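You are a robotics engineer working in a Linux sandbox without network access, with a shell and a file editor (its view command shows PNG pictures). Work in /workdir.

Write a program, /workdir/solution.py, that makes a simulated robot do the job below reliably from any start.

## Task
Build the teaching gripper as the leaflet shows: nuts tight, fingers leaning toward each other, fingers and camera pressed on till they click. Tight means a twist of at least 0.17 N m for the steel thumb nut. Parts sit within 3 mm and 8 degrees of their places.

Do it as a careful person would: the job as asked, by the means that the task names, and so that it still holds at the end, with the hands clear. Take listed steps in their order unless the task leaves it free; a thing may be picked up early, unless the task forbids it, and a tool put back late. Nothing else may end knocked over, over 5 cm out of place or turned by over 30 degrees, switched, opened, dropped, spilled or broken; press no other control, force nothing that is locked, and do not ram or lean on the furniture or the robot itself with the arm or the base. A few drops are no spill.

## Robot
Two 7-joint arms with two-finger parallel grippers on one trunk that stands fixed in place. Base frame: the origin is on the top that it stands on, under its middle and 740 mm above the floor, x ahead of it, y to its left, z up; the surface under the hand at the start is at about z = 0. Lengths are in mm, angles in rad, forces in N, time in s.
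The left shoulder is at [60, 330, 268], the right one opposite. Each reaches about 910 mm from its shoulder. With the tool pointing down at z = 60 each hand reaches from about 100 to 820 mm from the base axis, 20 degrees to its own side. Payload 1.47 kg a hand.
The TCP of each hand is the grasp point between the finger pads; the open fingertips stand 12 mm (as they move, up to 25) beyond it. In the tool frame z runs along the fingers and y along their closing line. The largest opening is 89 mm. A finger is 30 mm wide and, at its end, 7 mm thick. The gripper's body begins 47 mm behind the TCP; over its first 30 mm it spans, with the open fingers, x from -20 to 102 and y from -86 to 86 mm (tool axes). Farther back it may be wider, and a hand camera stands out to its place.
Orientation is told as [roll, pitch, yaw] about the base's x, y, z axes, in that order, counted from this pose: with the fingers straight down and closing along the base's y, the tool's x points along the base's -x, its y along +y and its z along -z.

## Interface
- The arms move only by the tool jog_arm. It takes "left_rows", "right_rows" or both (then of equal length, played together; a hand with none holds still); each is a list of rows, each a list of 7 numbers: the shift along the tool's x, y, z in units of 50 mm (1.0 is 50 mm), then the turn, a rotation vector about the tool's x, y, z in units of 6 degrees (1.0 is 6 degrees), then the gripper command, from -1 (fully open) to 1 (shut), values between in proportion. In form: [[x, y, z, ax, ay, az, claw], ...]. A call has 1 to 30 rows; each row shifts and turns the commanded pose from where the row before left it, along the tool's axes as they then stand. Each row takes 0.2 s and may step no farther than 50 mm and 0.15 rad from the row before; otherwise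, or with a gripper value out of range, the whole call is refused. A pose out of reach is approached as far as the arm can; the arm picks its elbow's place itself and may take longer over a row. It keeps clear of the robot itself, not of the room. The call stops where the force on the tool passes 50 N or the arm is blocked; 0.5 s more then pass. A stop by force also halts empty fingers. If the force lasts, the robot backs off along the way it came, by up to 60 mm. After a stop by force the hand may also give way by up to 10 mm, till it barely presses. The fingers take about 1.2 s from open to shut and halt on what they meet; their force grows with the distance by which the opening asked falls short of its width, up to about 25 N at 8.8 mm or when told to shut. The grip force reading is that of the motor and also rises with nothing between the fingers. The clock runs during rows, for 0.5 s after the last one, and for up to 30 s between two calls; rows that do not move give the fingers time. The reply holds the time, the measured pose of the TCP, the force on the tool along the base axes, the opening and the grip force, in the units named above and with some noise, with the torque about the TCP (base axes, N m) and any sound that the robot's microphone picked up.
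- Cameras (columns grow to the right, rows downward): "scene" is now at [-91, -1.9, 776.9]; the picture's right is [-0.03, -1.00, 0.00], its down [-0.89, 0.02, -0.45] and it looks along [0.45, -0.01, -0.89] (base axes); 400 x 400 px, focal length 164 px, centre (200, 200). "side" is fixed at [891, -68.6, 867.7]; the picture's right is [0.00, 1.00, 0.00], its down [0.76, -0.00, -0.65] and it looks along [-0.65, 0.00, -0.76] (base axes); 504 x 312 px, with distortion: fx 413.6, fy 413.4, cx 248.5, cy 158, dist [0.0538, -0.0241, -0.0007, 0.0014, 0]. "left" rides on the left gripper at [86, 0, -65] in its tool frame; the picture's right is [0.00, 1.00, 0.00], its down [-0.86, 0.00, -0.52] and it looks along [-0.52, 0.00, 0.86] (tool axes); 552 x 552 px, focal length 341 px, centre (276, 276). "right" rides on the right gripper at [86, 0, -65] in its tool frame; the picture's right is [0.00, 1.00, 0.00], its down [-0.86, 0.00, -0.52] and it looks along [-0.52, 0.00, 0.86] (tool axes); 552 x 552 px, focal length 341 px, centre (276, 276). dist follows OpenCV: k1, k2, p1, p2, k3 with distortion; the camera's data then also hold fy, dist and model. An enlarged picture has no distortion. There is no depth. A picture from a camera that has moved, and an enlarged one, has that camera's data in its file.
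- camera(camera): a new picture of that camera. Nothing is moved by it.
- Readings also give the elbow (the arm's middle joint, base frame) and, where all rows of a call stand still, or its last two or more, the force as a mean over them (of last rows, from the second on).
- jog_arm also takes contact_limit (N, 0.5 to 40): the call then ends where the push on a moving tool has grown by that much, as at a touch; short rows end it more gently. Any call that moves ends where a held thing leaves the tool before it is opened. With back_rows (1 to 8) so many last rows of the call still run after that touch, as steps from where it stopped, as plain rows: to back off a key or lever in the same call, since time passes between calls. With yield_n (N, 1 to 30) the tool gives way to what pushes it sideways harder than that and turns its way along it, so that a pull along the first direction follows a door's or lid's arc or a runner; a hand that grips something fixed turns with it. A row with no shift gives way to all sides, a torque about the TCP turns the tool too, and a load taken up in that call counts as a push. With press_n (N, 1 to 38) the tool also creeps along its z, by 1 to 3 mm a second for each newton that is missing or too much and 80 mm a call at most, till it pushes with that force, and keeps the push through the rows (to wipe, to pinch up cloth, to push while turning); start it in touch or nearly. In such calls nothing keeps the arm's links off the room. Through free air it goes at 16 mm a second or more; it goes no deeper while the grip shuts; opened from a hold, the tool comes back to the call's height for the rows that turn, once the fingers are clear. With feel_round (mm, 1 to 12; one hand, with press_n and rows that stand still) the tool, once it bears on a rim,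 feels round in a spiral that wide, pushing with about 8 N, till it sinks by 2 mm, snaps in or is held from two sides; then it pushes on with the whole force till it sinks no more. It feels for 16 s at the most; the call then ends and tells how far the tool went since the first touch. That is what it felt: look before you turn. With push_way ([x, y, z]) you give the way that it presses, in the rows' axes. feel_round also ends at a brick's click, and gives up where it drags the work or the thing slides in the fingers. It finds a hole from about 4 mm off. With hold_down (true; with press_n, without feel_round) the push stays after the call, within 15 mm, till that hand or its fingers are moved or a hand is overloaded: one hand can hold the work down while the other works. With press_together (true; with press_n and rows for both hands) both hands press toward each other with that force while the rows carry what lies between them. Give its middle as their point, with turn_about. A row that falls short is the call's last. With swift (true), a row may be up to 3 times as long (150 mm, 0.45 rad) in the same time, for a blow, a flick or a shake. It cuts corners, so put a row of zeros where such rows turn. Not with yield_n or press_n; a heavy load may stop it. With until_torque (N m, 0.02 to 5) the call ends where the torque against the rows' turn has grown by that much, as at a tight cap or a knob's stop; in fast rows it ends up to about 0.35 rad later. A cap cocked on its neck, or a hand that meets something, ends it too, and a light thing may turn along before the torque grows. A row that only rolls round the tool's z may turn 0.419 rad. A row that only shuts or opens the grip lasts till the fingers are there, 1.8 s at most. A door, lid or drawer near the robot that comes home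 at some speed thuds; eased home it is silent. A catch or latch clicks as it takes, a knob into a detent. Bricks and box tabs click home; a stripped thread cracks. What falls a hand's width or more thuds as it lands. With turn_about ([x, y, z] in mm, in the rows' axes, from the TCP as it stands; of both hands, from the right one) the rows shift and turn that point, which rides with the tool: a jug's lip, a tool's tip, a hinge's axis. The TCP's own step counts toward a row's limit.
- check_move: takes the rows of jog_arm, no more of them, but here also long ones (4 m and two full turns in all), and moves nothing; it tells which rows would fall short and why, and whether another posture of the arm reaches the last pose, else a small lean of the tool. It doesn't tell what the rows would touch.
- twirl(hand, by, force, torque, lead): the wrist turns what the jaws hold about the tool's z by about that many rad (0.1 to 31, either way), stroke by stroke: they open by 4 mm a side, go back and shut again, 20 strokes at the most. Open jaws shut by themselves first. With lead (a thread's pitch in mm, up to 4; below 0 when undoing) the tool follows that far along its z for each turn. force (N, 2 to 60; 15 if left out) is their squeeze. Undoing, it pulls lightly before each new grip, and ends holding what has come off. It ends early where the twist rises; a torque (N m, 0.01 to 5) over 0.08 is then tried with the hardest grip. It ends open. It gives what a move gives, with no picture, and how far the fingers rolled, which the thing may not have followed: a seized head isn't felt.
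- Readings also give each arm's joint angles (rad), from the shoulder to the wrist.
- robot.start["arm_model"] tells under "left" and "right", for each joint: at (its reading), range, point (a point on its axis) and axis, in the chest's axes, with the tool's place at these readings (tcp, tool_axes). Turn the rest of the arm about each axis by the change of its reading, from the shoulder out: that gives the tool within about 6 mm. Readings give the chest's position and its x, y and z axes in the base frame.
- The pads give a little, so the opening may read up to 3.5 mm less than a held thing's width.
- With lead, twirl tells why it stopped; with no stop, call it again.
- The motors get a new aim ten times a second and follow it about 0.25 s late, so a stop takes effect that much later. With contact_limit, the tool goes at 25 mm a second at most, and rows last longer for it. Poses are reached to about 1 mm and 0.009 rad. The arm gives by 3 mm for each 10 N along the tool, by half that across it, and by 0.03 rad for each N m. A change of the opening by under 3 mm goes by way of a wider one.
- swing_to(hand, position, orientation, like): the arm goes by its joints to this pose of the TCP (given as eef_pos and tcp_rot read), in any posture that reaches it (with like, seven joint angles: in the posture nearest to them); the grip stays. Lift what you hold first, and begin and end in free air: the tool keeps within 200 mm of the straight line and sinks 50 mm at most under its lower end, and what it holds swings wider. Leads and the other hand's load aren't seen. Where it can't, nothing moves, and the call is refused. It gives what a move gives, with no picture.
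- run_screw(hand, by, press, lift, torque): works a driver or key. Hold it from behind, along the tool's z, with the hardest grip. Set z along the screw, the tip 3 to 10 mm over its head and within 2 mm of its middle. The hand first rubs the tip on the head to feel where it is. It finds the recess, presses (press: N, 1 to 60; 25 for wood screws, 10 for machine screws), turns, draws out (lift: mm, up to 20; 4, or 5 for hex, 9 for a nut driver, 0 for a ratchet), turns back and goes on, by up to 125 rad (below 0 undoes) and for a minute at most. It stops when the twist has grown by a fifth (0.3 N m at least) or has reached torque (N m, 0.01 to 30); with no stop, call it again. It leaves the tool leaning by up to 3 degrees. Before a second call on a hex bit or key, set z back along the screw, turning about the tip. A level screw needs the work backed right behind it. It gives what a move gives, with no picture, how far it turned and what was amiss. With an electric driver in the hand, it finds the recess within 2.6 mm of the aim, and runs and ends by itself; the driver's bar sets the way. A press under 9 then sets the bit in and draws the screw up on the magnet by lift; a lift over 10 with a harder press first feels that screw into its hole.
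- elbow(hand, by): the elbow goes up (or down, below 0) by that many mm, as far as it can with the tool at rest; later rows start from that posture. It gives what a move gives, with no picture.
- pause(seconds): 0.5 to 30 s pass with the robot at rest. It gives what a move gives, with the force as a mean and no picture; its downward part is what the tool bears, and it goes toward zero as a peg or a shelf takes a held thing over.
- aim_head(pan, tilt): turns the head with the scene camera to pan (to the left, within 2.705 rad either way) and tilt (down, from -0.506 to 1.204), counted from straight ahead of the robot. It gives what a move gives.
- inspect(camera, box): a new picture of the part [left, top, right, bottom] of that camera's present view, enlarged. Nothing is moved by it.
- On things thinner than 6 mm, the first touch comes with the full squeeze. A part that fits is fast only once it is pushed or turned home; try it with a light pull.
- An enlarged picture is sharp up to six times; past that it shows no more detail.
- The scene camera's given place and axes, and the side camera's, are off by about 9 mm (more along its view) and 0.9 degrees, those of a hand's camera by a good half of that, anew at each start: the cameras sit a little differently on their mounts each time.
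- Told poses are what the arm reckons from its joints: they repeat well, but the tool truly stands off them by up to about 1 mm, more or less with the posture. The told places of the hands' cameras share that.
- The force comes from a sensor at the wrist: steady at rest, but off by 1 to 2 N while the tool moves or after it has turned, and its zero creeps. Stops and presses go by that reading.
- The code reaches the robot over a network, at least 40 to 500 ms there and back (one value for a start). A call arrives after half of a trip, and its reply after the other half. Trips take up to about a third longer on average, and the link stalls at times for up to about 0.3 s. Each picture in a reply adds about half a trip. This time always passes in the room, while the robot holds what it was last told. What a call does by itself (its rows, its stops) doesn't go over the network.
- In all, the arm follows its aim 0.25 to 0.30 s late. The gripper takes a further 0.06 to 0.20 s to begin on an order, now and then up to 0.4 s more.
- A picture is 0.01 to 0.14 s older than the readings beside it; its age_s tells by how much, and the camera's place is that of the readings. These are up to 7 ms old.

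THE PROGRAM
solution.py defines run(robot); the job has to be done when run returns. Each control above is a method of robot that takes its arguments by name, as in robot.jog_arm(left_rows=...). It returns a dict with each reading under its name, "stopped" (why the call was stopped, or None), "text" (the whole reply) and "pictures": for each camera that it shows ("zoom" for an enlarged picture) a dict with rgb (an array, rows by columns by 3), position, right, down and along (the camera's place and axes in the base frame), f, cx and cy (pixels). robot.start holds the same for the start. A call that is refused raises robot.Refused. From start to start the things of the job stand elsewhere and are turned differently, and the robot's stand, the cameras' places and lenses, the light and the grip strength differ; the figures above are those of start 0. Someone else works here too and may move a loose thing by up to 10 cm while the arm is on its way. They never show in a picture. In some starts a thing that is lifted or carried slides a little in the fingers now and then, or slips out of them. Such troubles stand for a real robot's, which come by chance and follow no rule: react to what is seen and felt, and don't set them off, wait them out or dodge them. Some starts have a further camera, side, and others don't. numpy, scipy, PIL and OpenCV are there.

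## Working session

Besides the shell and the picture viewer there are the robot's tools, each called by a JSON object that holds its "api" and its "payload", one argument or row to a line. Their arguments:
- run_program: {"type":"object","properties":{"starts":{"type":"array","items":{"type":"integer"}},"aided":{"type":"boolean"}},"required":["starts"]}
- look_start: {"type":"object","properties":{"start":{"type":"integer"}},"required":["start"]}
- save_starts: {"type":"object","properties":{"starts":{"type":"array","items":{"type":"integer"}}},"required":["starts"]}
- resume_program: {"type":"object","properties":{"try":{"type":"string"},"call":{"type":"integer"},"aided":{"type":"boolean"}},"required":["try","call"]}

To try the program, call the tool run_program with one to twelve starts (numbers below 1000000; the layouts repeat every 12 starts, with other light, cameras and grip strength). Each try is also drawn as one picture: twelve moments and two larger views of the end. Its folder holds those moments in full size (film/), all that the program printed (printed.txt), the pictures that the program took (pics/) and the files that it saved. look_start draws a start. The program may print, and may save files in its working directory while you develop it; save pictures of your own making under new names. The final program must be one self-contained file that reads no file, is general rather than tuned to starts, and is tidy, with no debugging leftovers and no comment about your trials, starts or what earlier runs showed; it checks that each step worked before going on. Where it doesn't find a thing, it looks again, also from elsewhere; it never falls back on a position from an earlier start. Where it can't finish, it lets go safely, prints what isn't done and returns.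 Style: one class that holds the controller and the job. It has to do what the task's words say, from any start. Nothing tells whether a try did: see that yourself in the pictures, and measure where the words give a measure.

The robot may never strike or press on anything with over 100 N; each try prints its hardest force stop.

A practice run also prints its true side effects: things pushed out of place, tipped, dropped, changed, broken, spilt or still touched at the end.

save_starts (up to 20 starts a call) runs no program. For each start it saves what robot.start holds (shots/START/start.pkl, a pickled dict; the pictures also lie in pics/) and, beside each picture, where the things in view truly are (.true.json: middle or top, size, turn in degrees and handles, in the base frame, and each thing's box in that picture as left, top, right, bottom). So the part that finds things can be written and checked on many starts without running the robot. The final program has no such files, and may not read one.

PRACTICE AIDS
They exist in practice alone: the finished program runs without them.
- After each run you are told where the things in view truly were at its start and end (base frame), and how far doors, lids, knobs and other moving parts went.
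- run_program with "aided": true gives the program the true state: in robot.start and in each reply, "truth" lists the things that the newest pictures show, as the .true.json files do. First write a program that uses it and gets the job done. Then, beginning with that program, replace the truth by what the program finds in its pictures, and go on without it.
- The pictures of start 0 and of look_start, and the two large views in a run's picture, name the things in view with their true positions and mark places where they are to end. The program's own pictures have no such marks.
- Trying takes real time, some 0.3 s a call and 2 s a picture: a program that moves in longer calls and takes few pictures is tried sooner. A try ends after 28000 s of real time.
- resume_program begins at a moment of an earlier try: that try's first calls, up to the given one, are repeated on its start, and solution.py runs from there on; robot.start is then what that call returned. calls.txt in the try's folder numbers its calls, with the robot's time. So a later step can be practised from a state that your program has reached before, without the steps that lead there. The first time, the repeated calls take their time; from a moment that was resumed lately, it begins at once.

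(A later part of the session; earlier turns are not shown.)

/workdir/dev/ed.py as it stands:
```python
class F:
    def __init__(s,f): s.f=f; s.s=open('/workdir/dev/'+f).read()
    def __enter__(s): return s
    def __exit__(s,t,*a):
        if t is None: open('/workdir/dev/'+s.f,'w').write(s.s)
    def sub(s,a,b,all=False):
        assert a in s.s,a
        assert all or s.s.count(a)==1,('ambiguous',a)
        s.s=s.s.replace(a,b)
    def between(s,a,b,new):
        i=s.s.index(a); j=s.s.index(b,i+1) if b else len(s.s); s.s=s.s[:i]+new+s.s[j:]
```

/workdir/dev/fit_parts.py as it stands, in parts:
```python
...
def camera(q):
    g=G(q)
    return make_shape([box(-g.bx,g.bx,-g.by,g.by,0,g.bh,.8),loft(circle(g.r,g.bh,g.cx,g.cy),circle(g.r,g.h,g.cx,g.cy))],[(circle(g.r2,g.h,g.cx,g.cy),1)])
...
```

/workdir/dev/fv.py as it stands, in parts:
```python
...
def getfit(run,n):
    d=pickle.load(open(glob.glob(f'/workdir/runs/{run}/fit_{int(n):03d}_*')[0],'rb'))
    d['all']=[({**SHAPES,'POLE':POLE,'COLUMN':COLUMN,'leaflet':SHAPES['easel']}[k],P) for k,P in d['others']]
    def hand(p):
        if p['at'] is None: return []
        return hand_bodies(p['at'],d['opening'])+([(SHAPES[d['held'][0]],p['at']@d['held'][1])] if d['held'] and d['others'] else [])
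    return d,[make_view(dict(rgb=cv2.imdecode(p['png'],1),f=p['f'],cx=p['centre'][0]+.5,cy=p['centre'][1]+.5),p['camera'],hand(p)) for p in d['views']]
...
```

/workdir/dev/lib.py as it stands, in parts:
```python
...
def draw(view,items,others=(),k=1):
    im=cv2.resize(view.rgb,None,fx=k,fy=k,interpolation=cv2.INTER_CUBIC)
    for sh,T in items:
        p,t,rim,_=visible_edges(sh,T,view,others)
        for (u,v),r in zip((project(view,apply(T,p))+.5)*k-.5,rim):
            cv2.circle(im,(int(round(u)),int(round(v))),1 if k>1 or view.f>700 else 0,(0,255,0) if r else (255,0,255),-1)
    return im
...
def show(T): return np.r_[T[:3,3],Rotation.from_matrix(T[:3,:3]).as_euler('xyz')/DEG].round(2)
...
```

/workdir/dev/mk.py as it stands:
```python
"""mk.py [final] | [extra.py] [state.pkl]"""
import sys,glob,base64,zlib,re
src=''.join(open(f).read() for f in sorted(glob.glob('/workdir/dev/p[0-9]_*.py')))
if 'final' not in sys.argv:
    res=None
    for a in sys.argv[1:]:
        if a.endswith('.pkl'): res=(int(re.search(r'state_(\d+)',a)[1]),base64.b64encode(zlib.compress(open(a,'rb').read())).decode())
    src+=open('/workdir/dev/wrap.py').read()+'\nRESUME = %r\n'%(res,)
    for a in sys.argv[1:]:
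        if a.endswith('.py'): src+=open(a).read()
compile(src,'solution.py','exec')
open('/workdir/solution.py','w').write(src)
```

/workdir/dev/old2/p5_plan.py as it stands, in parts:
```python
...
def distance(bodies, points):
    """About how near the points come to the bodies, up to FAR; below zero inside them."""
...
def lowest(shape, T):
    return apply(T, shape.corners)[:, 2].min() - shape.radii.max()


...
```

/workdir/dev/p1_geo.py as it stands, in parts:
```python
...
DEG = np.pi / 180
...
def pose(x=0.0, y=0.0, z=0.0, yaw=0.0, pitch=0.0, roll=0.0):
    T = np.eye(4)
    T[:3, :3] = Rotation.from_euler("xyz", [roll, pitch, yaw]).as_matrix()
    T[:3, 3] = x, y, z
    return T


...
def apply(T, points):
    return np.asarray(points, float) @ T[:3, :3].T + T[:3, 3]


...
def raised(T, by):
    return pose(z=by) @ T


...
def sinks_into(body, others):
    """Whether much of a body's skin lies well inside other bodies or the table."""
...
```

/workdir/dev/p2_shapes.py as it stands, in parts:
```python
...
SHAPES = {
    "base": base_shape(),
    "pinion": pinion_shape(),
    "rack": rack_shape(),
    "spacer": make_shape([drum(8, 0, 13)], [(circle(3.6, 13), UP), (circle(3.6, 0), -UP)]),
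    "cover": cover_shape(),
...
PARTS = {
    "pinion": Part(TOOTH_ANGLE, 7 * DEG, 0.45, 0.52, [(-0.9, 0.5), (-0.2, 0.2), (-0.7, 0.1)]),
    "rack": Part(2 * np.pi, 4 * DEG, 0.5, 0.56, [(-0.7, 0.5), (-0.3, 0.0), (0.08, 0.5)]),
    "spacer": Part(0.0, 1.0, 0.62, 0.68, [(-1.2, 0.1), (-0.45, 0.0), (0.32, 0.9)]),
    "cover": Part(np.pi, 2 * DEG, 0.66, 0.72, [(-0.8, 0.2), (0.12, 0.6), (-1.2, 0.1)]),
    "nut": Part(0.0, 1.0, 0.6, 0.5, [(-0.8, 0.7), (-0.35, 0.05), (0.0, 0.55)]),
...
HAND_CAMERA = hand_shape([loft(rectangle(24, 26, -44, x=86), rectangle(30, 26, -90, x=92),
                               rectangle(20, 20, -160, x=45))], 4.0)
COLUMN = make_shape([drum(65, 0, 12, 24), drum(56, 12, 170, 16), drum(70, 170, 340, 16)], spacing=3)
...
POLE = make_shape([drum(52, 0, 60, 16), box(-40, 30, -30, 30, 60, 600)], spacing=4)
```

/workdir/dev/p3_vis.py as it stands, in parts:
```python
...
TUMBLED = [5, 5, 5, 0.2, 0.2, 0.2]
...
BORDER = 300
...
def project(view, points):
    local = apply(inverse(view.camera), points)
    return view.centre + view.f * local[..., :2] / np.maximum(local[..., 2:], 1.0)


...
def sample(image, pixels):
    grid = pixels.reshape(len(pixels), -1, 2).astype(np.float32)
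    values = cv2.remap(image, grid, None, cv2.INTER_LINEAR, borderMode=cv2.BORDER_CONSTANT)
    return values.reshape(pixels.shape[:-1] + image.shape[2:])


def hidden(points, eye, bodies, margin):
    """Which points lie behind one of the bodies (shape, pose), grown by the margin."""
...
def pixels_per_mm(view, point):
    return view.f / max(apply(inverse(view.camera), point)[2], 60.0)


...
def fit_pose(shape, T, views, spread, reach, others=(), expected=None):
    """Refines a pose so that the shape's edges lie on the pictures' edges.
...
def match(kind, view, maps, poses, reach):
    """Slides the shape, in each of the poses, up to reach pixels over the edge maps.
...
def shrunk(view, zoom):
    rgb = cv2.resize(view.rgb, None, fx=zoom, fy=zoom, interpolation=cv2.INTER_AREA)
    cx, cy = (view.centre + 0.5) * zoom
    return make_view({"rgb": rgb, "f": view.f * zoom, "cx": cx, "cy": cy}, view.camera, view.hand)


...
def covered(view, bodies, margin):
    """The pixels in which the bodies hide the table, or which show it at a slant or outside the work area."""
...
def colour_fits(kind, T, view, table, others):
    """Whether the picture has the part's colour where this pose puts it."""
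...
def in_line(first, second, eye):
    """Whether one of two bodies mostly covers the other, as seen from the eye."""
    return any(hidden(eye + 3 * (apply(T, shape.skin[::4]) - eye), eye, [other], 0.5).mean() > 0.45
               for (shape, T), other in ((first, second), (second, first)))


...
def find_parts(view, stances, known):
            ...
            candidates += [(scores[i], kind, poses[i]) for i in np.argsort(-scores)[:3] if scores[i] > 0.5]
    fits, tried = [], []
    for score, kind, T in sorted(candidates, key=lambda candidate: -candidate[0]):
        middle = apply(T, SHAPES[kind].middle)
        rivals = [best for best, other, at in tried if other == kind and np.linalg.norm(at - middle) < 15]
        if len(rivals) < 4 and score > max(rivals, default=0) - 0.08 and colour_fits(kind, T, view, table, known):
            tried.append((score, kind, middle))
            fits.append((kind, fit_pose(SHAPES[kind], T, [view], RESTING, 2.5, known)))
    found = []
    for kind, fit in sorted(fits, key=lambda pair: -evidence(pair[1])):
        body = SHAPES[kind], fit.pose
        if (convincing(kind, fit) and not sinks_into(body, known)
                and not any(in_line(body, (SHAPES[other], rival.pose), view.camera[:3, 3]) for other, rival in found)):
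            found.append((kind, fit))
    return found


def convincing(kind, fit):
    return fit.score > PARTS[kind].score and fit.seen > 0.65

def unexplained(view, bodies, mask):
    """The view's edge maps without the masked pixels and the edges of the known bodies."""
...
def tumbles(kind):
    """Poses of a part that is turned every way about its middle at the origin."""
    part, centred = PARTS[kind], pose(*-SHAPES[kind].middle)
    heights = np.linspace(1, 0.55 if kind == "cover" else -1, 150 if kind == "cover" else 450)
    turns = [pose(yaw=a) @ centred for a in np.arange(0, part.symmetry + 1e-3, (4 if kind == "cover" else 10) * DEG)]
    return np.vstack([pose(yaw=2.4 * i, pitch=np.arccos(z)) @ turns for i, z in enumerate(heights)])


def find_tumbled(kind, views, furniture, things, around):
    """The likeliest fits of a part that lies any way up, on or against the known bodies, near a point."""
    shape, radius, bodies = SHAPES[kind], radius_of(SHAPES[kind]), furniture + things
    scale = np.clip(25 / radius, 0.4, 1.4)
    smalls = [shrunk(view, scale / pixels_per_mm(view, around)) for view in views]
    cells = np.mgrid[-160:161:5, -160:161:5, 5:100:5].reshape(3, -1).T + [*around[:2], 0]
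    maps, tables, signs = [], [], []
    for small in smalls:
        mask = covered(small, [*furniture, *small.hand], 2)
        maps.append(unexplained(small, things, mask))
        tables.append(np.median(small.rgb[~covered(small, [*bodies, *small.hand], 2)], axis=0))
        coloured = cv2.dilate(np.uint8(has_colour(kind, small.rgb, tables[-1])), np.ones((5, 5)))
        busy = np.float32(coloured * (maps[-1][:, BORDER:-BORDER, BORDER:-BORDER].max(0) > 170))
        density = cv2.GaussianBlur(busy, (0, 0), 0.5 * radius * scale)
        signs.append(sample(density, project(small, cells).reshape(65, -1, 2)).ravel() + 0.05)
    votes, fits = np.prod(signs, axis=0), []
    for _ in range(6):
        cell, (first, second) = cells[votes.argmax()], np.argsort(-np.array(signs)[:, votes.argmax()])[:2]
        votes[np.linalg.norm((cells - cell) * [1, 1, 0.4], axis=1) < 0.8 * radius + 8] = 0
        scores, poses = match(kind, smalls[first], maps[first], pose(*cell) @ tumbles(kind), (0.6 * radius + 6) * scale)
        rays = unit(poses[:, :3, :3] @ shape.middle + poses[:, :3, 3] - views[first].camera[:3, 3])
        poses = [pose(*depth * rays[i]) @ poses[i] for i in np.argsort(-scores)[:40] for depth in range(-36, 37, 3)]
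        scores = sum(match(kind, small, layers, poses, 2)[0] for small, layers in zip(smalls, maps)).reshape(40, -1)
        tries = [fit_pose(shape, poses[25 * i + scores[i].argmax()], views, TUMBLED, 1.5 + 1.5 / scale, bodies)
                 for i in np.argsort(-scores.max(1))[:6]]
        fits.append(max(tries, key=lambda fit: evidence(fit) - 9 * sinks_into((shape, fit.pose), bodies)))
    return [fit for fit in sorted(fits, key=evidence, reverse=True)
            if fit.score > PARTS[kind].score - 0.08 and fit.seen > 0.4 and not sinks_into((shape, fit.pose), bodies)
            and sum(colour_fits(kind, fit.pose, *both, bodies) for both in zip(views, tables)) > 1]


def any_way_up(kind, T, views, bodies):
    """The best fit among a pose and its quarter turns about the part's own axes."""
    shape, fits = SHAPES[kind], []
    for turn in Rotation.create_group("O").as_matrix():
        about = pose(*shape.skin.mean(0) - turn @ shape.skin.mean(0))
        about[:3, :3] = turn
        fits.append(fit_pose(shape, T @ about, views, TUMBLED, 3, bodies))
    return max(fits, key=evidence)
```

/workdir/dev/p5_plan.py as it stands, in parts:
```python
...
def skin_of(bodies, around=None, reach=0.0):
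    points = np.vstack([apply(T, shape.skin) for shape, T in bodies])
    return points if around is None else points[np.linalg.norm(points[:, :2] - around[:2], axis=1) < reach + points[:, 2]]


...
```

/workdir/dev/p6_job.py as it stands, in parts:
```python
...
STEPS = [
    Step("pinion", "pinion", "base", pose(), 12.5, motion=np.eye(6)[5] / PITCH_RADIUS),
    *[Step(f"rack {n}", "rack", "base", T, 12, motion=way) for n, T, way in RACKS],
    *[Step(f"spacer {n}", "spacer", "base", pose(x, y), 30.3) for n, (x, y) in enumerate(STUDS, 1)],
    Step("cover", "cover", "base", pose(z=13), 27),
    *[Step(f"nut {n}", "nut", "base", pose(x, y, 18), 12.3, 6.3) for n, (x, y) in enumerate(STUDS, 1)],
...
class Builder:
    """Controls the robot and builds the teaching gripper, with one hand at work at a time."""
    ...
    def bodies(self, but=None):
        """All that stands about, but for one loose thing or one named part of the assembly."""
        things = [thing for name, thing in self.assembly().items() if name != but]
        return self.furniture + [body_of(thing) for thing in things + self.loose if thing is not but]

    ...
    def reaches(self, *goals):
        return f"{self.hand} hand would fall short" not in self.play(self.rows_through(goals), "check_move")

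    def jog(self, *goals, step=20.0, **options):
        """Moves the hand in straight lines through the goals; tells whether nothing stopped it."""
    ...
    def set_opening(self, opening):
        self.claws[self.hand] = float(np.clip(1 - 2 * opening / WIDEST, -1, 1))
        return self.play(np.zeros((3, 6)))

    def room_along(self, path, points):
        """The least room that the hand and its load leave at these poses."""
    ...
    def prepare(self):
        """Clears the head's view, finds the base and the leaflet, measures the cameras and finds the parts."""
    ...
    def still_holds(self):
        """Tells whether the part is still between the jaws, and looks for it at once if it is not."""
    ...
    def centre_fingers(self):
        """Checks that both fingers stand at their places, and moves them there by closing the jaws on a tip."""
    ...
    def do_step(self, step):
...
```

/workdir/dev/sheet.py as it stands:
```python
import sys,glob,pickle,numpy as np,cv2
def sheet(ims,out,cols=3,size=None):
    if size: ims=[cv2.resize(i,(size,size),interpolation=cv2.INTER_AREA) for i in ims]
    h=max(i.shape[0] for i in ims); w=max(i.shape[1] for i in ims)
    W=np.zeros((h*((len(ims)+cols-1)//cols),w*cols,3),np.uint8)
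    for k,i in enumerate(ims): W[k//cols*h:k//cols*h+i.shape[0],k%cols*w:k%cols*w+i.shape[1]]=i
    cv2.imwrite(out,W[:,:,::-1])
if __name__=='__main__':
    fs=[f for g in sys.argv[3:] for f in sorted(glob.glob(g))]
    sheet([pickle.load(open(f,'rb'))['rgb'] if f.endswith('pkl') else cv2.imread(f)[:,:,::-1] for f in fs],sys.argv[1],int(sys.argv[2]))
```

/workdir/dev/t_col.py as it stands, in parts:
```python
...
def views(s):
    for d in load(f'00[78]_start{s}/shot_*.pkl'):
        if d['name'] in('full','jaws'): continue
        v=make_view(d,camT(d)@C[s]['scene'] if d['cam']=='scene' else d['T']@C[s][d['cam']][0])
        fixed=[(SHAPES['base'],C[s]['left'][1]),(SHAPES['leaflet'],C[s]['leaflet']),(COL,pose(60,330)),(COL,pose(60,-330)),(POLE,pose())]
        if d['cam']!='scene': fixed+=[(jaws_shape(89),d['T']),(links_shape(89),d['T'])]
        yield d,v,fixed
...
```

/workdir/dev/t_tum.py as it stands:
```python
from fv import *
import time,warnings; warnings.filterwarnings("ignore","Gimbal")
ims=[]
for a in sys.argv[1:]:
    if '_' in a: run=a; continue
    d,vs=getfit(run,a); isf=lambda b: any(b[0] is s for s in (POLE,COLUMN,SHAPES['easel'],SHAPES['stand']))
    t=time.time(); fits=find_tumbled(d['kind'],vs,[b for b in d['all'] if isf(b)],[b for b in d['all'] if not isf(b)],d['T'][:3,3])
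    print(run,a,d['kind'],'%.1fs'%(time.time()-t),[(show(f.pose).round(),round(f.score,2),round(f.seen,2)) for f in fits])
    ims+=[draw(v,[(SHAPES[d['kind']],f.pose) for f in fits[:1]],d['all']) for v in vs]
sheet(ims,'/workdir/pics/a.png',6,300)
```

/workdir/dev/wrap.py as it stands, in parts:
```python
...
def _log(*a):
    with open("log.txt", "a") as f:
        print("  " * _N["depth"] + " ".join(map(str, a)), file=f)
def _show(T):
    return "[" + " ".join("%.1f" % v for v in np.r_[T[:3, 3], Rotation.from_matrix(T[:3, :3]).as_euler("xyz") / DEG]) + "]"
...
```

```bash
cd /workdir/dev; python - <<'E'
from ed import F
with F('p5_plan.py') as f:
    f.between('    floor = min(2 * lowest','@functools','''    room = min(26, 2 * lowest(*jaws) - 2, lowest(*links) - 4, lowest(HAND_CAMERA, T) - 4)
    for body, margin in ((jaws, 0), (links, 2), ((HAND_CAMERA, T), 4)):
        if room > -1:
            room = min(room, distance([body], points, max(room, 0) + margin) - margin)
    return room


''')
E
python t.py | grep "function calls"
cat > t.py <<'E'
from fv import *
import lib,time,warnings; warnings.filterwarnings("ignore","Gimbal")
ims=[]
fp=lib.fit_pose
def spy(*a):
    f=fp(*a); print('   ',show(a[1]).round(),show(f.pose).round(),round(f.score,2),round(f.seen,2),sinks_into((a[0],f.pose),a[5])); return f
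lib.fit_pose=spy
for run in ('014_start24',):
    d,vs=getfit(run,14); isf=lambda b: any(b[0] is s for s in (POLE,COLUMN,SHAPES['easel'],SHAPES['stand']))
    fur=[b for b in d['all'] if isf(b)]
    fits=find_tumbled(d['kind'],vs,fur,[b for b in d['all'] if not isf(b)],d['T'][:3,3])
E
python t.py; grep "^96 " ../runs/014_start24/truth.txt | cut -c1-300
```

```text
         10433267 function calls (10287539 primitive calls) in 22.248 seconds
    [295. -15.  10.  93. -20. 141.] [295. -16.   9.  90. -24. 148.] 0.34 0.37 True
    [277. -20.  28. 100. -30. 145.] [276. -26.  26.  98. -27. 153.] 0.35 0.62 True
    [297. -30.  26.  99. -20. 147.] [299. -32.  25.  92. -17. 159.] 0.4 0.52 True
    [278. -24.   2.  96. -30. 160.] [284. -25.  -1.  91. -26. 162.] 0.39 0.28 True
    [316. -13.  18. 112.  28.  39.] [318. -15.  22. 111.  25.  43.] 0.29 0.59 True
    [333. -23. 102. -89. -20. 144.] [331. -24.  99. -87. -19. 145.] 0.33 0.71 True
    [286. -25.  15. 100. -30. 145.] [286. -27.  13. 100. -30. 146.] 0.31 0.37 True
    [275. -27.  23.  86. -30. 169.] [279. -27.  22.  80. -24. 174.] 0.4 0.67 True
    [262.  -4.  23. 103. -29. 131.] [262.  -2.  26. 103. -29. 130.] 0.29 0.69 True
    [274. -14.   2.  93. -30. 141.] [274. -12.   2.  92. -25. 142.] 0.3 0.4 True
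    [351. -30.  89. -81. -20. 114.] [351. -29.  87. -79. -12. 109.] 0.25 0.73 True
    [ 282.  -31.   15.   83.  -20. -178.] [ 281.  -31.   21.   78.  -19. -178.] 0.33 0.6 True
    [ 356.  -53.    3.  130.   15. -106.] [ 357.  -50.    5.  131.   15. -101.] 0.45 0.33 True
    [ 384.  -50.   -1.  116.   37. -126.] [ 385.  -47.   -1.  115.   33. -125.] 0.18 0.58 True
    [ 370.  -50.    5.  120.   36. -136.] [ 372.  -47.    7.  121.   35. -129.] 0.21 0.52 True
    [ 308.   -6.   64. -139.   -0.   89.] [ 308.   -1.   60. -146.    2.   86.] 0.36 0.38 True
    [356. -39. -11.  92.  40. 176.] [ 354.  -38.   -8.   91.   42. -180.] 0.36 0.36 True
    [ 321.  -16.   54. -123.   17.  128.] [ 319.  -13.   52. -112.   19.  131.] 0.25 0.32 True
    [292.  85. -15.  91. -30. 122.] [293.  85. -14.  78. -30. 127.] 0.2 0.18 True
    [335.  63.   2. 102.  29. -46.] [336.  65.   3. 102.  28. -43.] 0.31 0.41 True
    [300.  67.   8.  81. -30. 131.] [300.  62.   8.  83. -28. 135.] 0.31 0.34 True
    [312.  79.  -0. 121.   0.  43.] [311.  80.  -5. 120.   1.  45.] 0.25 0.33 True
    [323.  84. -52. 100.  30. -68.] [322.  82. -55.  98.  30. -65.] 0.19 0.36 True
    [ 316.   11.   65. -117.   27. -125.] [ 312.   12.   64. -122.   36. -125.] 0.38 0.53 True
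    [337.  57.   6. 102.  29. -46.] [338.  56.   6. 104.  28. -40.] 0.31 0.43 True
    [301.  72.   8.  91. -30. 122.] [298.  68.   9.  93. -32. 122.] 0.36 0.32 True
    [331.  43.  13.  92.  30. -47.] [328.  48.  13.  92.  34. -40.] 0.23 0.46 True
    [ 320.    4.   83. -117.   27. -125.] [ 320.    3.   85. -119.   28. -119.] 0.25 0.81 True
    [297.  68.   7.  97. -30. 126.] [299.  72.   7.  92. -29. 128.] 0.33 0.32 True
    [ 317.   -1.  120. -125.    8. -155.] [ 318.    0.  118. -127.    7. -152.] 0.21 0.96 False
    [ 251.    0.  107. -128.    8.   87.] [ 253.   -3.  107. -128.   -1.   91.] 0.28 0.86 False
    [ 247.  -10.  113. -128.   -8.  100.] [ 247.  -11.  115. -129.  -11.   98.] 0.38 0.89 False
    [ 256.   10.   99. -129.   16.   81.] [ 254.   10.  100. -132.   12.   80.] 0.34 0.93 False
    [292. -23.  17.  52.  34.  73.] [297. -24.  19.  47.  32.  62.] 0.39 0.64 True
    [ 248.   -6.   79.  -45.  -31. -118.] [ 249.   -3.   77.  -48.  -29. -116.] 0.25 0.73 False
    [ 264.    3.  101. -130.   24.  107.] [ 265.    2.  102. -132.   17.  103.] 0.32 0.98 False
96 [('brass pinion', [330.0, -1.0, 51.0], -64.0, 0), ('toothed rack', [333.0, 1.0, 78.0], -105.0, 2), ('toothed rack', [338.0, 283.0, 20.0], -75.0, 0), ('spacer', [219.0, -90.0, 7.0], -117.0, 0), ('spacer', [120.0, -188.0, 7.0], -117.0, 0), ('spacer', [397.0, -124.0, 7.0], -89.0, 0), ('spacer', [207
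```

```bash
cd /workdir/dev; python - <<'E'
from ed import F
with F('p3_vis.py') as f:
    f.sub('np.clip(25 / radius, 0.4, 1.4)','np.clip(55 / radius, 0.4, 1.4)')
E
python t_tum.py 014_start24 14 65 014_start28 14; grep -l find_tumbled ../runs/014*/log.txt | while read f; do echo $f $(grep -o "FIT[0-9]* find_tumbled [a-z]*" $f | tr -d 'FIT' | sed 's/find_tumbled//' | tr '\n' ' '); done
```

```text
014_start24 14 rack 27.1s []
014_start24 65 rack 24.1s [(array([315., -66.,  47.,   4.,  11., -90.]), np.float64(0.77), np.float64(0.99)), (array([ 391.,  -69.,   62., -178.,   11.,  -90.]), np.float64(0.51), np.float64(1.0))]
014_start28 14 rack 23.1s []
../runs/014_start17/log.txt 11 pinion 60 cover 61 cover
../runs/014_start19/log.txt 63 cover
../runs/014_start24/log.txt 14 rack 64 rack 65 rack 74 rack 75 rack 76 rack 78 rack 112 rack 113 rack
../runs/014_start26/log.txt 9 pinion
../runs/014_start28/log.txt 14 rack 27 rack
../runs/014_start32/log.txt 28 spacer 30 spacer 55 spacer 57 spacer 64 spacer 66 spacer 71 spacer 73 spacer
```

```bash
cd /workdir/dev; cat > t.py <<'E'
from fv import *
import lib,time,warnings; warnings.filterwarnings("ignore","Gimbal")
ims=[]
d,vs=getfit('014_start24',14); isf=lambda b: any(b[0] is s for s in (POLE,COLUMN,SHAPES['easel'],SHAPES['stand']))
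fur=[b for b in d['all'] if isf(b)]; th=[b for b in d['all'] if not isf(b)]
sh=SHAPES['rack']
T=pose(333,1,78,-15*DEG)@pose(*-sh.middle)
f=fit_pose(sh,T,vs,TUMBLED,3,d['all']); print(show(f.pose),f.score,f.seen,sinks_into((sh,f.pose),d['all']))
around=d['T'][:3,3]
for v in vs:
    s=shrunk(v,1.05/pixels_per_mm(v,around)); m=unexplained(s,th,covered(s,fur+s.hand,2))
    P=pose(*apply(f.pose,sh.middle))@tumbles('rack')
    sc,ps=match('rack',s,m,P,30)
    ang=Rotation.from_matrix(P[:,:3,:3]@f.pose[:3,:3].T).magnitude()/DEG
    o=np.argsort(-sc); print('true',match('rack',s,m,[f.pose],2)[0],'top',sc[o[:5]],ang[o[:5]],'near',sc[ang<12],[(sc>x).sum() for x in sc[ang<12]])
    ims+=[draw(s,[(sh,f.pose)]),draw(s._replace(rgb=np.dstack([m.max(0)[BORDER:-BORDER,BORDER:-BORDER]]*3)),[(sh,ps[o[0]])])]
sheet(ims,'/workdir/pics/a.png',2,560)
E
python t.py
```

```text
[336.64 -37.54  56.86   1.93  -0.09 -14.83] 0.7619494771543813 0.995702005730659 False
true [0.742] top [0.734 0.725 0.712 0.71  0.708] [130.483 137.308 127.599 133.731  22.28 ] near [0.664 0.666 0.6   0.653 0.596 0.708 0.512 0.562 0.706 0.629 0.688] [np.int64(17), np.int64(16), np.int64(110), np.int64(23), np.int64(126), np.int64(5), np.int64(1055), np.int64(307), np.int64(6), np.int64(45), np.int64(12)]
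true [0.676] top [0.674 0.672 0.655 0.648 0.648] [75.058 66.332 90.536 59.055 73.032] near [0.6   0.584 0.572 0.58  0.5   0.59  0.612 0.512 0.578 0.632 0.617] [np.int64(37), np.int64(72), np.int64(101), np.int64(86), np.int64(708), np.int64(56), np.int64(21), np.int64(488), np.int64(91), np.int64(5), np.int64(13)]
```

View /workdir/pics/a.png

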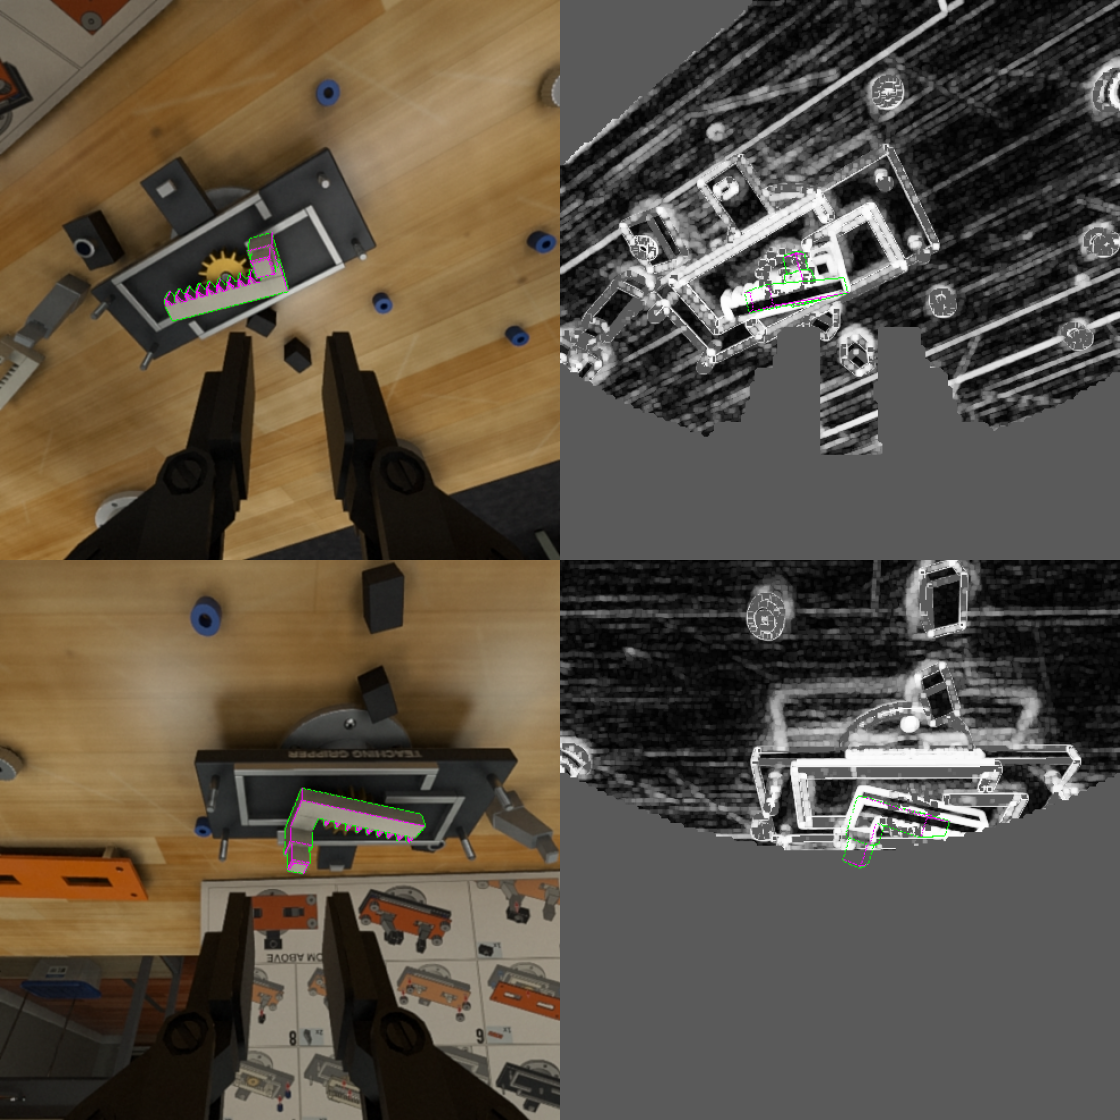

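```bash
cd /workdir/dev; python - <<'E'
from ed import F
with F('p3_vis.py') as f:
    f.sub('''        signs.append(sample(density, project(small, cells).reshape(65, -1, 2)).ravel() + 0.05)
''','''        shown = ~hidden(cells, small.camera[:3, 3], things, -2)
        signs.append(shown * sample(density, project(small, cells).reshape(65, -1, 2)).ravel() + 0.05)
''')
    f.sub('''cell, (first, second) = cells[votes.argmax()], np.argsort(-np.array(signs)[:, votes.argmax()])[:2]''','''cell, first = cells[votes.argmax()], np.argmax([sign[votes.argmax()] for sign in signs])''')
    f.between('''    return [fit for fit in sorted(fits, key=evidence, reverse=True)''','def any_way_up','''    found = []
    for fit in sorted(fits, key=evidence, reverse=True):
        if (fit.score > PARTS[kind].score - 0.08 and fit.seen > 0.4
                and not sinks_into((shape, fit.pose), bodies)
                and not any(in_line((shape, fit.pose), (shape, other.pose), views[0].camera[:3, 3]) for other in found)
                and sum(colour_fits(kind, fit.pose, *both, bodies) for both in zip(views, tables)) > 1):
            found.append(fit)
    return found


''')
E
sed -i 's/(show(f.pose).round(),round(f.score,2),round(f.seen,2))/"%s %.2f %.2f"%(show(f.pose).round(),f.score,f.seen)/' t_tum.py
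(python t_tum.py 014_start17 11 60 61 014_start19 63 014_start26 9 014_start32 28 30 > b.txt &) ;python t_tum.py 014_start24 14 65 74 014_start28 14 27; sleep 10; cat b.txt
```

```text
014_start24 14 rack 35.7s ['[337. -38.  57.   2.   0. -15.] 0.76 1.00']
014_start24 65 rack 27.2s ['[315. -66.  47.   3.  11. -90.] 0.77 1.00']
014_start24 74 rack 28.8s ['[315. -64.  47.   4.  10. -90.] 0.78 0.99']
014_start28 14 rack 26.9s ['[332.  34.  55. -69.  68. -69.] 0.74 0.94']
014_start28 27 rack 23.4s []
014_start17 11 pinion 12.6s ['[331.  -1.  45.   0.   0. 156.] 0.65 1.00']
014_start17 60 cover 18.5s []
014_start17 61 cover 15.2s ['[359. -62.  62.  13.  39.   6.] 0.90 0.98']
014_start19 63 cover 12.7s ['[ 408. -185.   14.    6.   -0.   -0.] 0.92 0.92']
014_start26 9 pinion 8.6s ['[ 349.   24.   62. -169.    4. -107.] 0.73 1.00']
014_start32 28 spacer 3.1s ['[ 254. -114.   51.   -4.   79.  -90.] 0.54 0.71']
014_start32 30 spacer 4.8s []
```

```bash
cd /workdir/dev; cat > x_scatter.py <<'E'

_S = {"rng": None, "left": {"spacer": 1, "nut": 2, "finger": 2, "tip": 2, "camera": 1}, "armed": False}
_pick = Builder.pick
def _pick2(b, thing, plan, wide):
    if not _pick(b, thing, plan, wide): return False
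    if not _S["armed"]: return True
    _S["armed"] = False
    if _S["rng"] is None: _S["rng"] = np.random.default_rng(int(abs(b.mounts["left"][0, 3]) * 1e6) % 99991)
    rng, back = _S["rng"], b.aim
    for _ in range(8):
        T = raised(back, rng.uniform(0, 30)) @ pose(pitch=rng.choice([-1, 1]) * rng.uniform(25, 55) * DEG, roll=rng.uniform(-25, 25) * DEG)
        if b.room_along([T], skin_of(b.bodies())) > 8 and b.reaches(T): b.jog(T); break
    _log("INJECT", b.held.kind, _show(b.aim))
    b.set_opening(b.width + 8); b.jog(back); b.set_opening(0)
    return b.still_holds()
Builder.pick = _pick2
def MAIN(b):
    if not b.bases and not b.prepare(): return "prepare"
    bad = []
    for step in STEPS:
        if step.name in b.built: continue
        _S["armed"] = _S["left"].get(step.kind, 0) > 0
        _S["left"][step.kind] = _S["left"].get(step.kind, 0) - 1
        if step.support in bad or not b.do_step(step):
            bad.append(step.name)
            if step.kind in ("pinion", "rack", "cover"): return bad
    return bad or b.centre_fingers()
E
python mk.py x_scatter.py
```

```text
(no output)
```

{"api": "run_program", "payload": {
  "starts": [31,34,37,39],
  "aided": true
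}}

```text
start 31: the program ran to its end; ended at 5394 s after 1899 calls; force stops 1, the hardest at 60 N; side effects: none; picture: runs/016_start31/film.png
truly, at the start (base frame, mm): brass pinion middle [241.0, 160.0, 6.0], turned -89.0 degrees; toothed rack middle [157.0, 198.0, 20.0], turned -82.0 degrees; toothed rack middle [340.0, 264.0, 20.0], turned -103.0 degrees; spacer middle [130.0, -119.0, 7.0], turned -86.0 degrees; spacer middle [334.0, -241.0, 7.0], turned -101.0 degrees; spacer middle [283.0, -149.0, 7.0], turned -84.0 degrees; spacer middle [195.0, -148.0, 7.0], turned -98.0 degrees; slotted cover middle [413.0, -252.0, 19.0], turned -93.0 degrees; rubber tip middle [225.0, -56.0, 12.0], turned -93.0 degrees; rubber tip middle [261.0, 11.0, 12.0], turned -94.0 degrees; steel thumb nut middle [141.0, -192.0, 8.0], turned -82.0 degrees; steel thumb nut middle [149.0, -348.0, 8.0], turned -75.0 degrees; steel thumb nut middle [270.0, -282.0, 8.0], turned -105.0 degrees; steel thumb nut middle [193.0, -280.0, 8.0], turned -54.0 degrees; gripper finger middle [465.0, 61.0, 34.0], turned -111.0 degrees; gripper finger middle [450.0, 198.0, 34.0], turned -79.0 degrees
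truly, at the end (base frame, mm): 
undone: ['nut 3', 'nut 4']
built 15 t 5393.5 calls 1899 cpu 1206

start 34: the program ran to its end; ended at 5610 s after 1981 calls; force stops 1, the hardest at 50 N; side effects: none; picture: runs/016_start34/film.png
truly, at the start (base frame, mm): brass pinion middle [161.0, 143.0, 6.0], turned -114.0 degrees; toothed rack middle [237.0, 332.0, 20.0], turned -51.0 degrees; toothed rack middle [350.0, 280.0, 20.0], turned -128.0 degrees; spacer middle [219.0, -189.0, 7.0], turned -78.0 degrees; spacer middle [352.0, -116.0, 7.0], turned -86.0 degrees; spacer middle [392.0, -80.0, 7.0], turned -80.0 degrees; spacer middle [255.0, -227.0, 7.0], turned -82.0 degrees; slotted cover middle [439.0, -302.0, 19.0], turned -97.0 degrees; rubber tip middle [219.0, -79.0, 12.0], turned -57.0 degrees; rubber tip middle [282.0, -130.0, 12.0], turned -70.0 degrees; steel thumb nut middle [322.0, -209.0, 8.0], turned -105.0 degrees; steel thumb nut middle [160.0, -353.0, 8.0], turned -125.0 degrees; steel thumb nut middle [233.0, -304.0, 8.0], turned -73.0 degrees; steel thumb nut middle [316.0, -273.0, 8.0], turned -86.0 degrees; gripper finger middle [429.0, 203.0, 34.0], turned -78.0 degrees; gripper finger middle [342.0, 148.0, 34.0], turned -90.0 degrees
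truly, at the end (base frame, mm): brass pinion middle [330.0, 0.0, 51.0], turned 141.0 degrees; toothed rack middle [317.0, -14.0, 65.0], turned -90.0 degrees; toothed rack middle [343.0, 13.0, 65.0], turned 90.0 degrees; spacer middle [304.0, 93.0, 51.0], turned -91.0 degrees; spacer middle [303.0, -93.0, 51.0], turned -76.0 degrees; spacer middle [357.0, -93.0, 51.0], turned -86.0 degrees; spacer middle [357.0, 92.0, 51.0], turned -158.0 degrees; slotted cover middle [331.0, 0.0, 60.0], turned -90.0 degrees; rubber tip middle [330.0, -38.0, 133.0], turned 90.0 degrees; rubber tip middle [282.0, -130.0, 12.0], turned -70.0 degrees; steel thumb nut middle [303.0, 93.0, 71.0], turned -15.0 degrees; steel thumb nut middle [357.0, 93.0, 71.0], turned -91.0 degrees; steel thumb nut middle [357.0, -93.0, 71.0], turned 170.0 degrees; steel thumb nut middle [361.0, -300.0, 8.0], turned 133.0 degrees; gripper finger middle [330.0, -47.0, 105.0], turned -90.0 degrees; gripper finger middle [255.0, 26.0, 13.0], turned 91.0 degrees
undone: ['nut 2', 'finger 2', 'tip 2', 'camera']
built 13 t 5609.8 calls 1981 cpu 1644

start 37: the program ran to its end; ended at 2616 s after 869 calls; force stops 0; side effects: none; picture: runs/016_start37/film.png
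truly, at the start (base frame, mm): brass pinion middle [279.0, 158.0, 6.0], turned -103.0 degrees; toothed rack middle [206.0, 316.0, 20.0], turned -83.0 degrees; toothed rack middle [275.0, 247.0, 20.0], turned -89.0 degrees; spacer middle [100.0, -42.0, 7.0], turned -95.0 degrees; spacer middle [219.0, -187.0, 7.0], turned -77.0 degrees; spacer middle [174.0, -150.0, 7.0], turned -122.0 degrees; spacer middle [294.0, -217.0, 7.0], turned -109.0 degrees; slotted cover middle [421.0, -212.0, 19.0], turned -83.0 degrees; rubber tip middle [186.0, -77.0, 12.0], turned -74.0 degrees; rubber tip middle [241.0, -61.0, 12.0], turned -66.0 degrees; steel thumb nut middle [333.0, -174.0, 8.0], turned -126.0 degrees; steel thumb nut middle [180.0, -257.0, 8.0], turned -58.0 degrees; steel thumb nut middle [275.0, -284.0, 8.0], turned -76.0 degrees; steel thumb nut middle [195.0, -359.0, 8.0], turned -105.0 degrees; gripper finger middle [459.0, 124.0, 34.0], turned -96.0 degrees; gripper finger middle [389.0, 289.0, 34.0], turned -108.0 degrees
truly, at the end (base frame, mm): brass pinion middle [330.0, 0.0, 51.0], turned -12.0 degrees; toothed rack middle [343.0, 14.0, 65.0], turned 90.0 degrees; toothed rack middle [317.0, -14.0, 65.0], turned -90.0 degrees; spacer middle [357.0, -93.0, 51.0], turned 22.0 degrees; spacer middle [303.0, -93.0, 51.0], turned -17.0 degrees; spacer middle [303.0, 93.0, 51.0], turned -165.0 degrees; spacer middle [357.0, 94.0, 51.0], turned -127.0 degrees; slotted cover middle [330.0, -1.0, 60.0], turned -90.0 degrees; rubber tip middle [186.0, -77.0, 12.0], turned -74.0 degrees; rubber tip middle [241.0, -61.0, 12.0], turned -66.0 degrees; steel thumb nut middle [303.0, 93.0, 71.0], turned 58.0 degrees; steel thumb nut middle [357.0, 93.0, 71.0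], turned -60.0 degrees; steel thumb nut middle [303.0, -93.0, 71.0], turned -110.0 degrees; steel thumb nut middle [357.0, -93.0, 71.0], turned 26.0 degrees; gripper finger middle [330.0, -46.0, 105.0], turned -90.0 degrees; gripper finger middle [382.0, 272.0, 11.0], turned -78.0 degrees
        ~~^^^^^^^^^^^^^^^
  File "solution.py", line 1509, in fetch
    if not self.face(thing, 200 + radius_of(SHAPES[thing.kind]), plan.pick if plan else None):
           ~~~~~~~~~^^^^^^^^^^^^^^^^^^^^^^^^^^^^^^^^^^^^^^^^^^^^^^^^^^^^^^^^^^^^^^^^^^^^^^^^^
  File "solution.py", line 1855, in g
    try: r = fn(self, *a, **k)
             ~~^^^^^^^^^^^^^^^
  File "solution.py", line 1426, in face
    options.append((cost + 0.5 * np.abs(q - wanted).max() + 1.2 * tilt_of(T), T))
                                        ~~^~~~~~~~
TypeError: unsupported operand type(s) for -: 'float' and 'NoneType'

start 39: the program ran to its end; ended at 6793 s after 2501 calls; force stops 2, the hardest at 50 N; side effects: none; picture: runs/016_start39/film.png
truly, at the start (base frame, mm): brass pinion middle [354.0, 125.0, 6.0], turned -106.0 degrees; toothed rack middle [222.0, 185.0, 20.0], turned -64.0 degrees; toothed rack middle [365.0, 263.0, 20.0], turned -86.0 degrees; spacer middle [316.0, -244.0, 7.0], turned -57.0 degrees; spacer middle [176.0, -126.0, 7.0], turned -105.0 degrees; spacer middle [157.0, -48.0, 7.0], turned -117.0 degrees; spacer middle [308.0, -168.0, 7.0], turned -63.0 degrees; slotted cover middle [453.0, -287.0, 19.0], turned -76.0 degrees; rubber tip middle [265.0, 54.0, 12.0], turned -77.0 degrees; rubber tip middle [247.0, 95.0, 12.0], turned -125.0 degrees; steel thumb nut middle [181.0, -293.0, 8.0], turned -63.0 degrees; steel thumb nut middle [237.0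, -267.0, 8.0], turned -62.0 degrees; steel thumb nut middle [277.0, -326.0, 8.0], turned -88.0 degrees; steel thumb nut middle [258.0, -384.0, 8.0], turned -79.0 degrees; gripper finger middle [497.0, 181.0, 34.0], turned -90.0 degrees; gripper finger middle [498.0, 283.0, 34.0], turned -103.0 degrees
truly, at the end (base frame, mm): 
undone: ['nut 4', 'finger 2', 'tip 2', 'camera']
built 13 t 6793.2 calls 2501 cpu 1775
```

```bash
cd /workdir/dev; cat an.py; python an.py '016*' 150 | head -150
```

```text
"""an.py glob : anomalies per run"""
import sys,glob,re
for d in sorted(glob.glob('/workdir/runs/'+sys.argv[1]),key=lambda d:int(d.split('start')[1])):
    out=[]; step=''; last=''; call='0'; ev={}
    for l in open(d+'/log.txt'):
        l=l.strip(); e=None
        m=re.match(r'#(\d+)',l)
        if m: call=m[1]
        if l.startswith('>do_step'): step=l[9:].replace(' ','')+'@'+call
        if 'REFUSED' in l: e='refused'
        elif 'SHORT of' in l: e='short'
        elif l.startswith('POSTURE'): e='posture'
        elif l.startswith('INJECT'): e='INJECT#'+call
        elif 'swing_to' in l: e='swing'
        elif 'out of reach' in l: e='outofreach#'+call
        elif 'STOP:' in l and not re.search('touch$|torque asked|it sank and bears',l): e='STOP#'+call+l.split('STOP:')[1][:70]
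        elif 'press_n' in l: e='feel'
        elif ' elbow by' in l: e=None
        elif re.match(r'<\w+ False',l): e=l.split()[0][1:]+'!'
        elif l.startswith(('>search','>set_down','>recover')): e=l.split()[0][1:]+'#'+call
        elif l.startswith('<plan (None'): e='noplan'
        elif l.startswith('Traceback'): e='CRASH'
        elif l.startswith('FIT') and 'calibrate' not in l:
            sc,seen=map(float,re.search(r'sc (\S+) seen (\S+)',l).groups()); mv=[float(x) for x in re.findall(r'-?\d+\.\d*(?:e.\d+)?',l.split('moved')[1])]
            if sc<.5 or max(map(abs,mv[:3]))>2.5: e='%s:%s sc%.2f seen%.2f mv%.1f'%(l.split()[0],l.split()[1],sc,seen,max(map(abs,mv[:3])))
        m=re.search(r'heard: ([a-z, ]*)',l)
        if m and not (m[1].strip()=='snap' and step[:3] in('fin','cam')): ev.setdefault(step,[]).append('heard '+m[1].strip()+'#'+call)
        if e: ev.setdefault(step,[]).append(e)
    print('==',d.split('/')[-1],'feel:',' '.join(k.split('@')[0] for k,v in ev.items() if v==['feel']))
    for k,v in ev.items():
        if v!=['feel']: print('  ',k,'; '.join(f'{e} x{v.count(e)}' if v.count(e)>1 else e for e in dict.fromkeys(v))[:int(sys.argv[2]) if len(sys.argv)>2 else 420])
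== 016_start31 feel: rack1 spacer3 spacer4
   spacer1@132 INJECT#147; search#153; short x2; still_holds!; feel
   spacer2@195 FIT34:any_way_up sc0.65 seen1.00 mv13.7; feel
   nut1@344 INJECT#358; search#364; still_holds!; short x3; swing; travel!; pick!; posture x2; search#412
   nut2@466 search#483; INJECT#510; search#516; still_holds!; set_down#541; set_down#574; posture x3
   nut3@630 posture x5; set_down#652; search#676; set_down#703; set_down#736; set_down#768; set_down#799; set_down#832; search#856; FIT114:any_way_up sc0.20 seen0
   nut4@995 set_down#1021; set_down#1055; set_down#1087; set_down#1118; set_down#1151; set_down#1185; search#1208; set_down#1236; set_down#1269; set_down#1302; se
   finger1@1425 INJECT#1443; search#1449; still_holds!
   finger2@1491 INJECT#1517; search#1523; still_holds!; posture
   tip1@1567 INJECT#1587; search#1593; still_holds!; FIT197:any_way_up sc0.81 seen1.00 mv19.8
   tip2@1633 INJECT#1662; search#1668; still_holds!; FIT207:any_way_up sc0.81 seen1.00 mv17.8; set_down#1699; outofreach#1747
   camera@1748 travel! x27; park! x4; short x20; swing x4; pick! x4; face! x3; refused x3; STOP#1817row 4 : the force on the tool passed its limit at 60 N (the readi
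== 016_start34 feel: 
   rack1@77 FIT16:held_fit sc0.55 seen0.89 mv13.1; set_down#101; STOP#103row 19 : the force on the tool passed its limit at 50 N (the readings ; FIT17:held_fit sc
   spacer1@206 INJECT#225; search#231; still_holds!
   spacer2@277 FIT43:any_way_up sc0.79 seen1.00 mv13.2; feel
   spacer3@317 FIT49:any_way_up sc0.88 seen1.00 mv13.2; feel
   nut1@415 INJECT#429; search#435; still_holds!
   nut2@501 INJECT#526; heard thud#527; search#532; still_holds!; set_down#565; set_down#598; posture x4; set_down#631; outofreach#659; pick! x7; outofreach#683; 
   nut3@924 set_down#948; set_down#982; set_down#1016; set_down#1050; pick!; FIT133:any_way_up sc0.68 seen1.00 mv10.4; set_down#1106; set_down#1139; set_down#1172
   nut4@1229 set_down#1254; set_down#1288; set_down#1322; set_down#1355; set_down#1388; FIT172:any_way_up sc0.39 seen1.00 mv15.2; search#1412; FIT176:measure_seat 
   finger1@1470 INJECT#1488; search#1494; still_holds! x2; STOP#1524row 8 : the held thing left the tool; search#1527; pick!
   finger2@1569 INJECT#1595; search#1601; still_holds!; travel! x2; set_down#1628; short x3; swing; place!; FIT199:any_way_up sc0.18 seen0.91 mv51.7; noplan x22; do_s
   tip1@1813 INJECT#1827; heard thud#1828; search#1833; still_holds!; FIT213:any_way_up sc0.89 seen1.00 mv23.2; outofreach#1870
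   camera@1871 travel! x47; face! x8; park! x4; short x36; swing x5; refused x6; pick! x6; do_step!
== 016_start37 feel: rack1 spacer3
   spacer1@126 INJECT#140; search#146; still_holds!; travel! x2; pick!
   spacer4@281 STOP#305row 7 : the held thing left the tool; travel!; search#308; still_holds!; place!; feel
   nut1@378 INJECT#393; search#399; still_holds!; short x2; refused; travel!; pick!
   nut2@480 INJECT#507; search#513; still_holds! x2; heard thud#556; STOP#556row 13 : the held thing left the tool; travel!; search#559; place!
   nut3@608 posture
   nut4@659 search#659; posture x3; heard thud#688; STOP#688row 12 : the held thing left the tool; travel!; search#691; still_holds!; place!
   finger1@748 INJECT#766; search#772; still_holds!
   finger2@810 INJECT#837; heard thud#838; search#843; still_holds!; short x3; swing; travel!; pick!; CRASH
== 016_start39 feel: spacer3
   pinion@45 search#45
   rack1@92 FIT14:sight sc0.00 seen0.00 mv0.0
   rack2@116 feel; FIT25:sight sc0.73 seen0.78 mv3.1
   spacer1@149 INJECT#168; search#174; still_holds!; FIT28:any_way_up sc0.88 seen1.00 mv13.3
   spacer2@219 pick!; FIT37:any_way_up sc0.12 seen1.00 mv4.4; FIT38:any_way_up sc0.89 seen1.00 mv12.9; short x6; travel! x2; set_down#283; place!
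   spacer4@372 FIT54:any_way_up sc0.86 seen1.00 mv9.5; feel
   nut1@437 INJECT#452; search#458; still_holds!
   nut2@515 posture x7; INJECT#546; search#552; still_holds! x2; outofreach#585; short x5; set_down#590; refused; travel! x3; place! x2; FIT84:any_way_up sc0.36 s
   nut3@1033 set_down#1063; set_down#1096
   nut4@1154 set_down#1178; set_down#1211; set_down#1242; set_down#1275; set_down#1308; set_down#1342; set_down#1376; set_down#1409; set_down#1440; set_down#1473; 
   finger1@1615 INJECT#1634; search#1640; still_holds!
   finger2@1682 INJECT#1709; search#1715; still_holds!; set_down#1742; set_down#1776; set_down#1809; set_down#1842; set_down#1875; set_down#1908; set_down#1941; set_d
   tip1@2149 INJECT#2167; search#2173; still_holds!; set_down#2204; outofreach#2255
   camera@2256 travel! x37; face! x5; park! x4; search#2260; short x35; INJECT#2281; search#2287; still_holds!; STOP#2303row 18 : the arm was blocked (arm near the o
```

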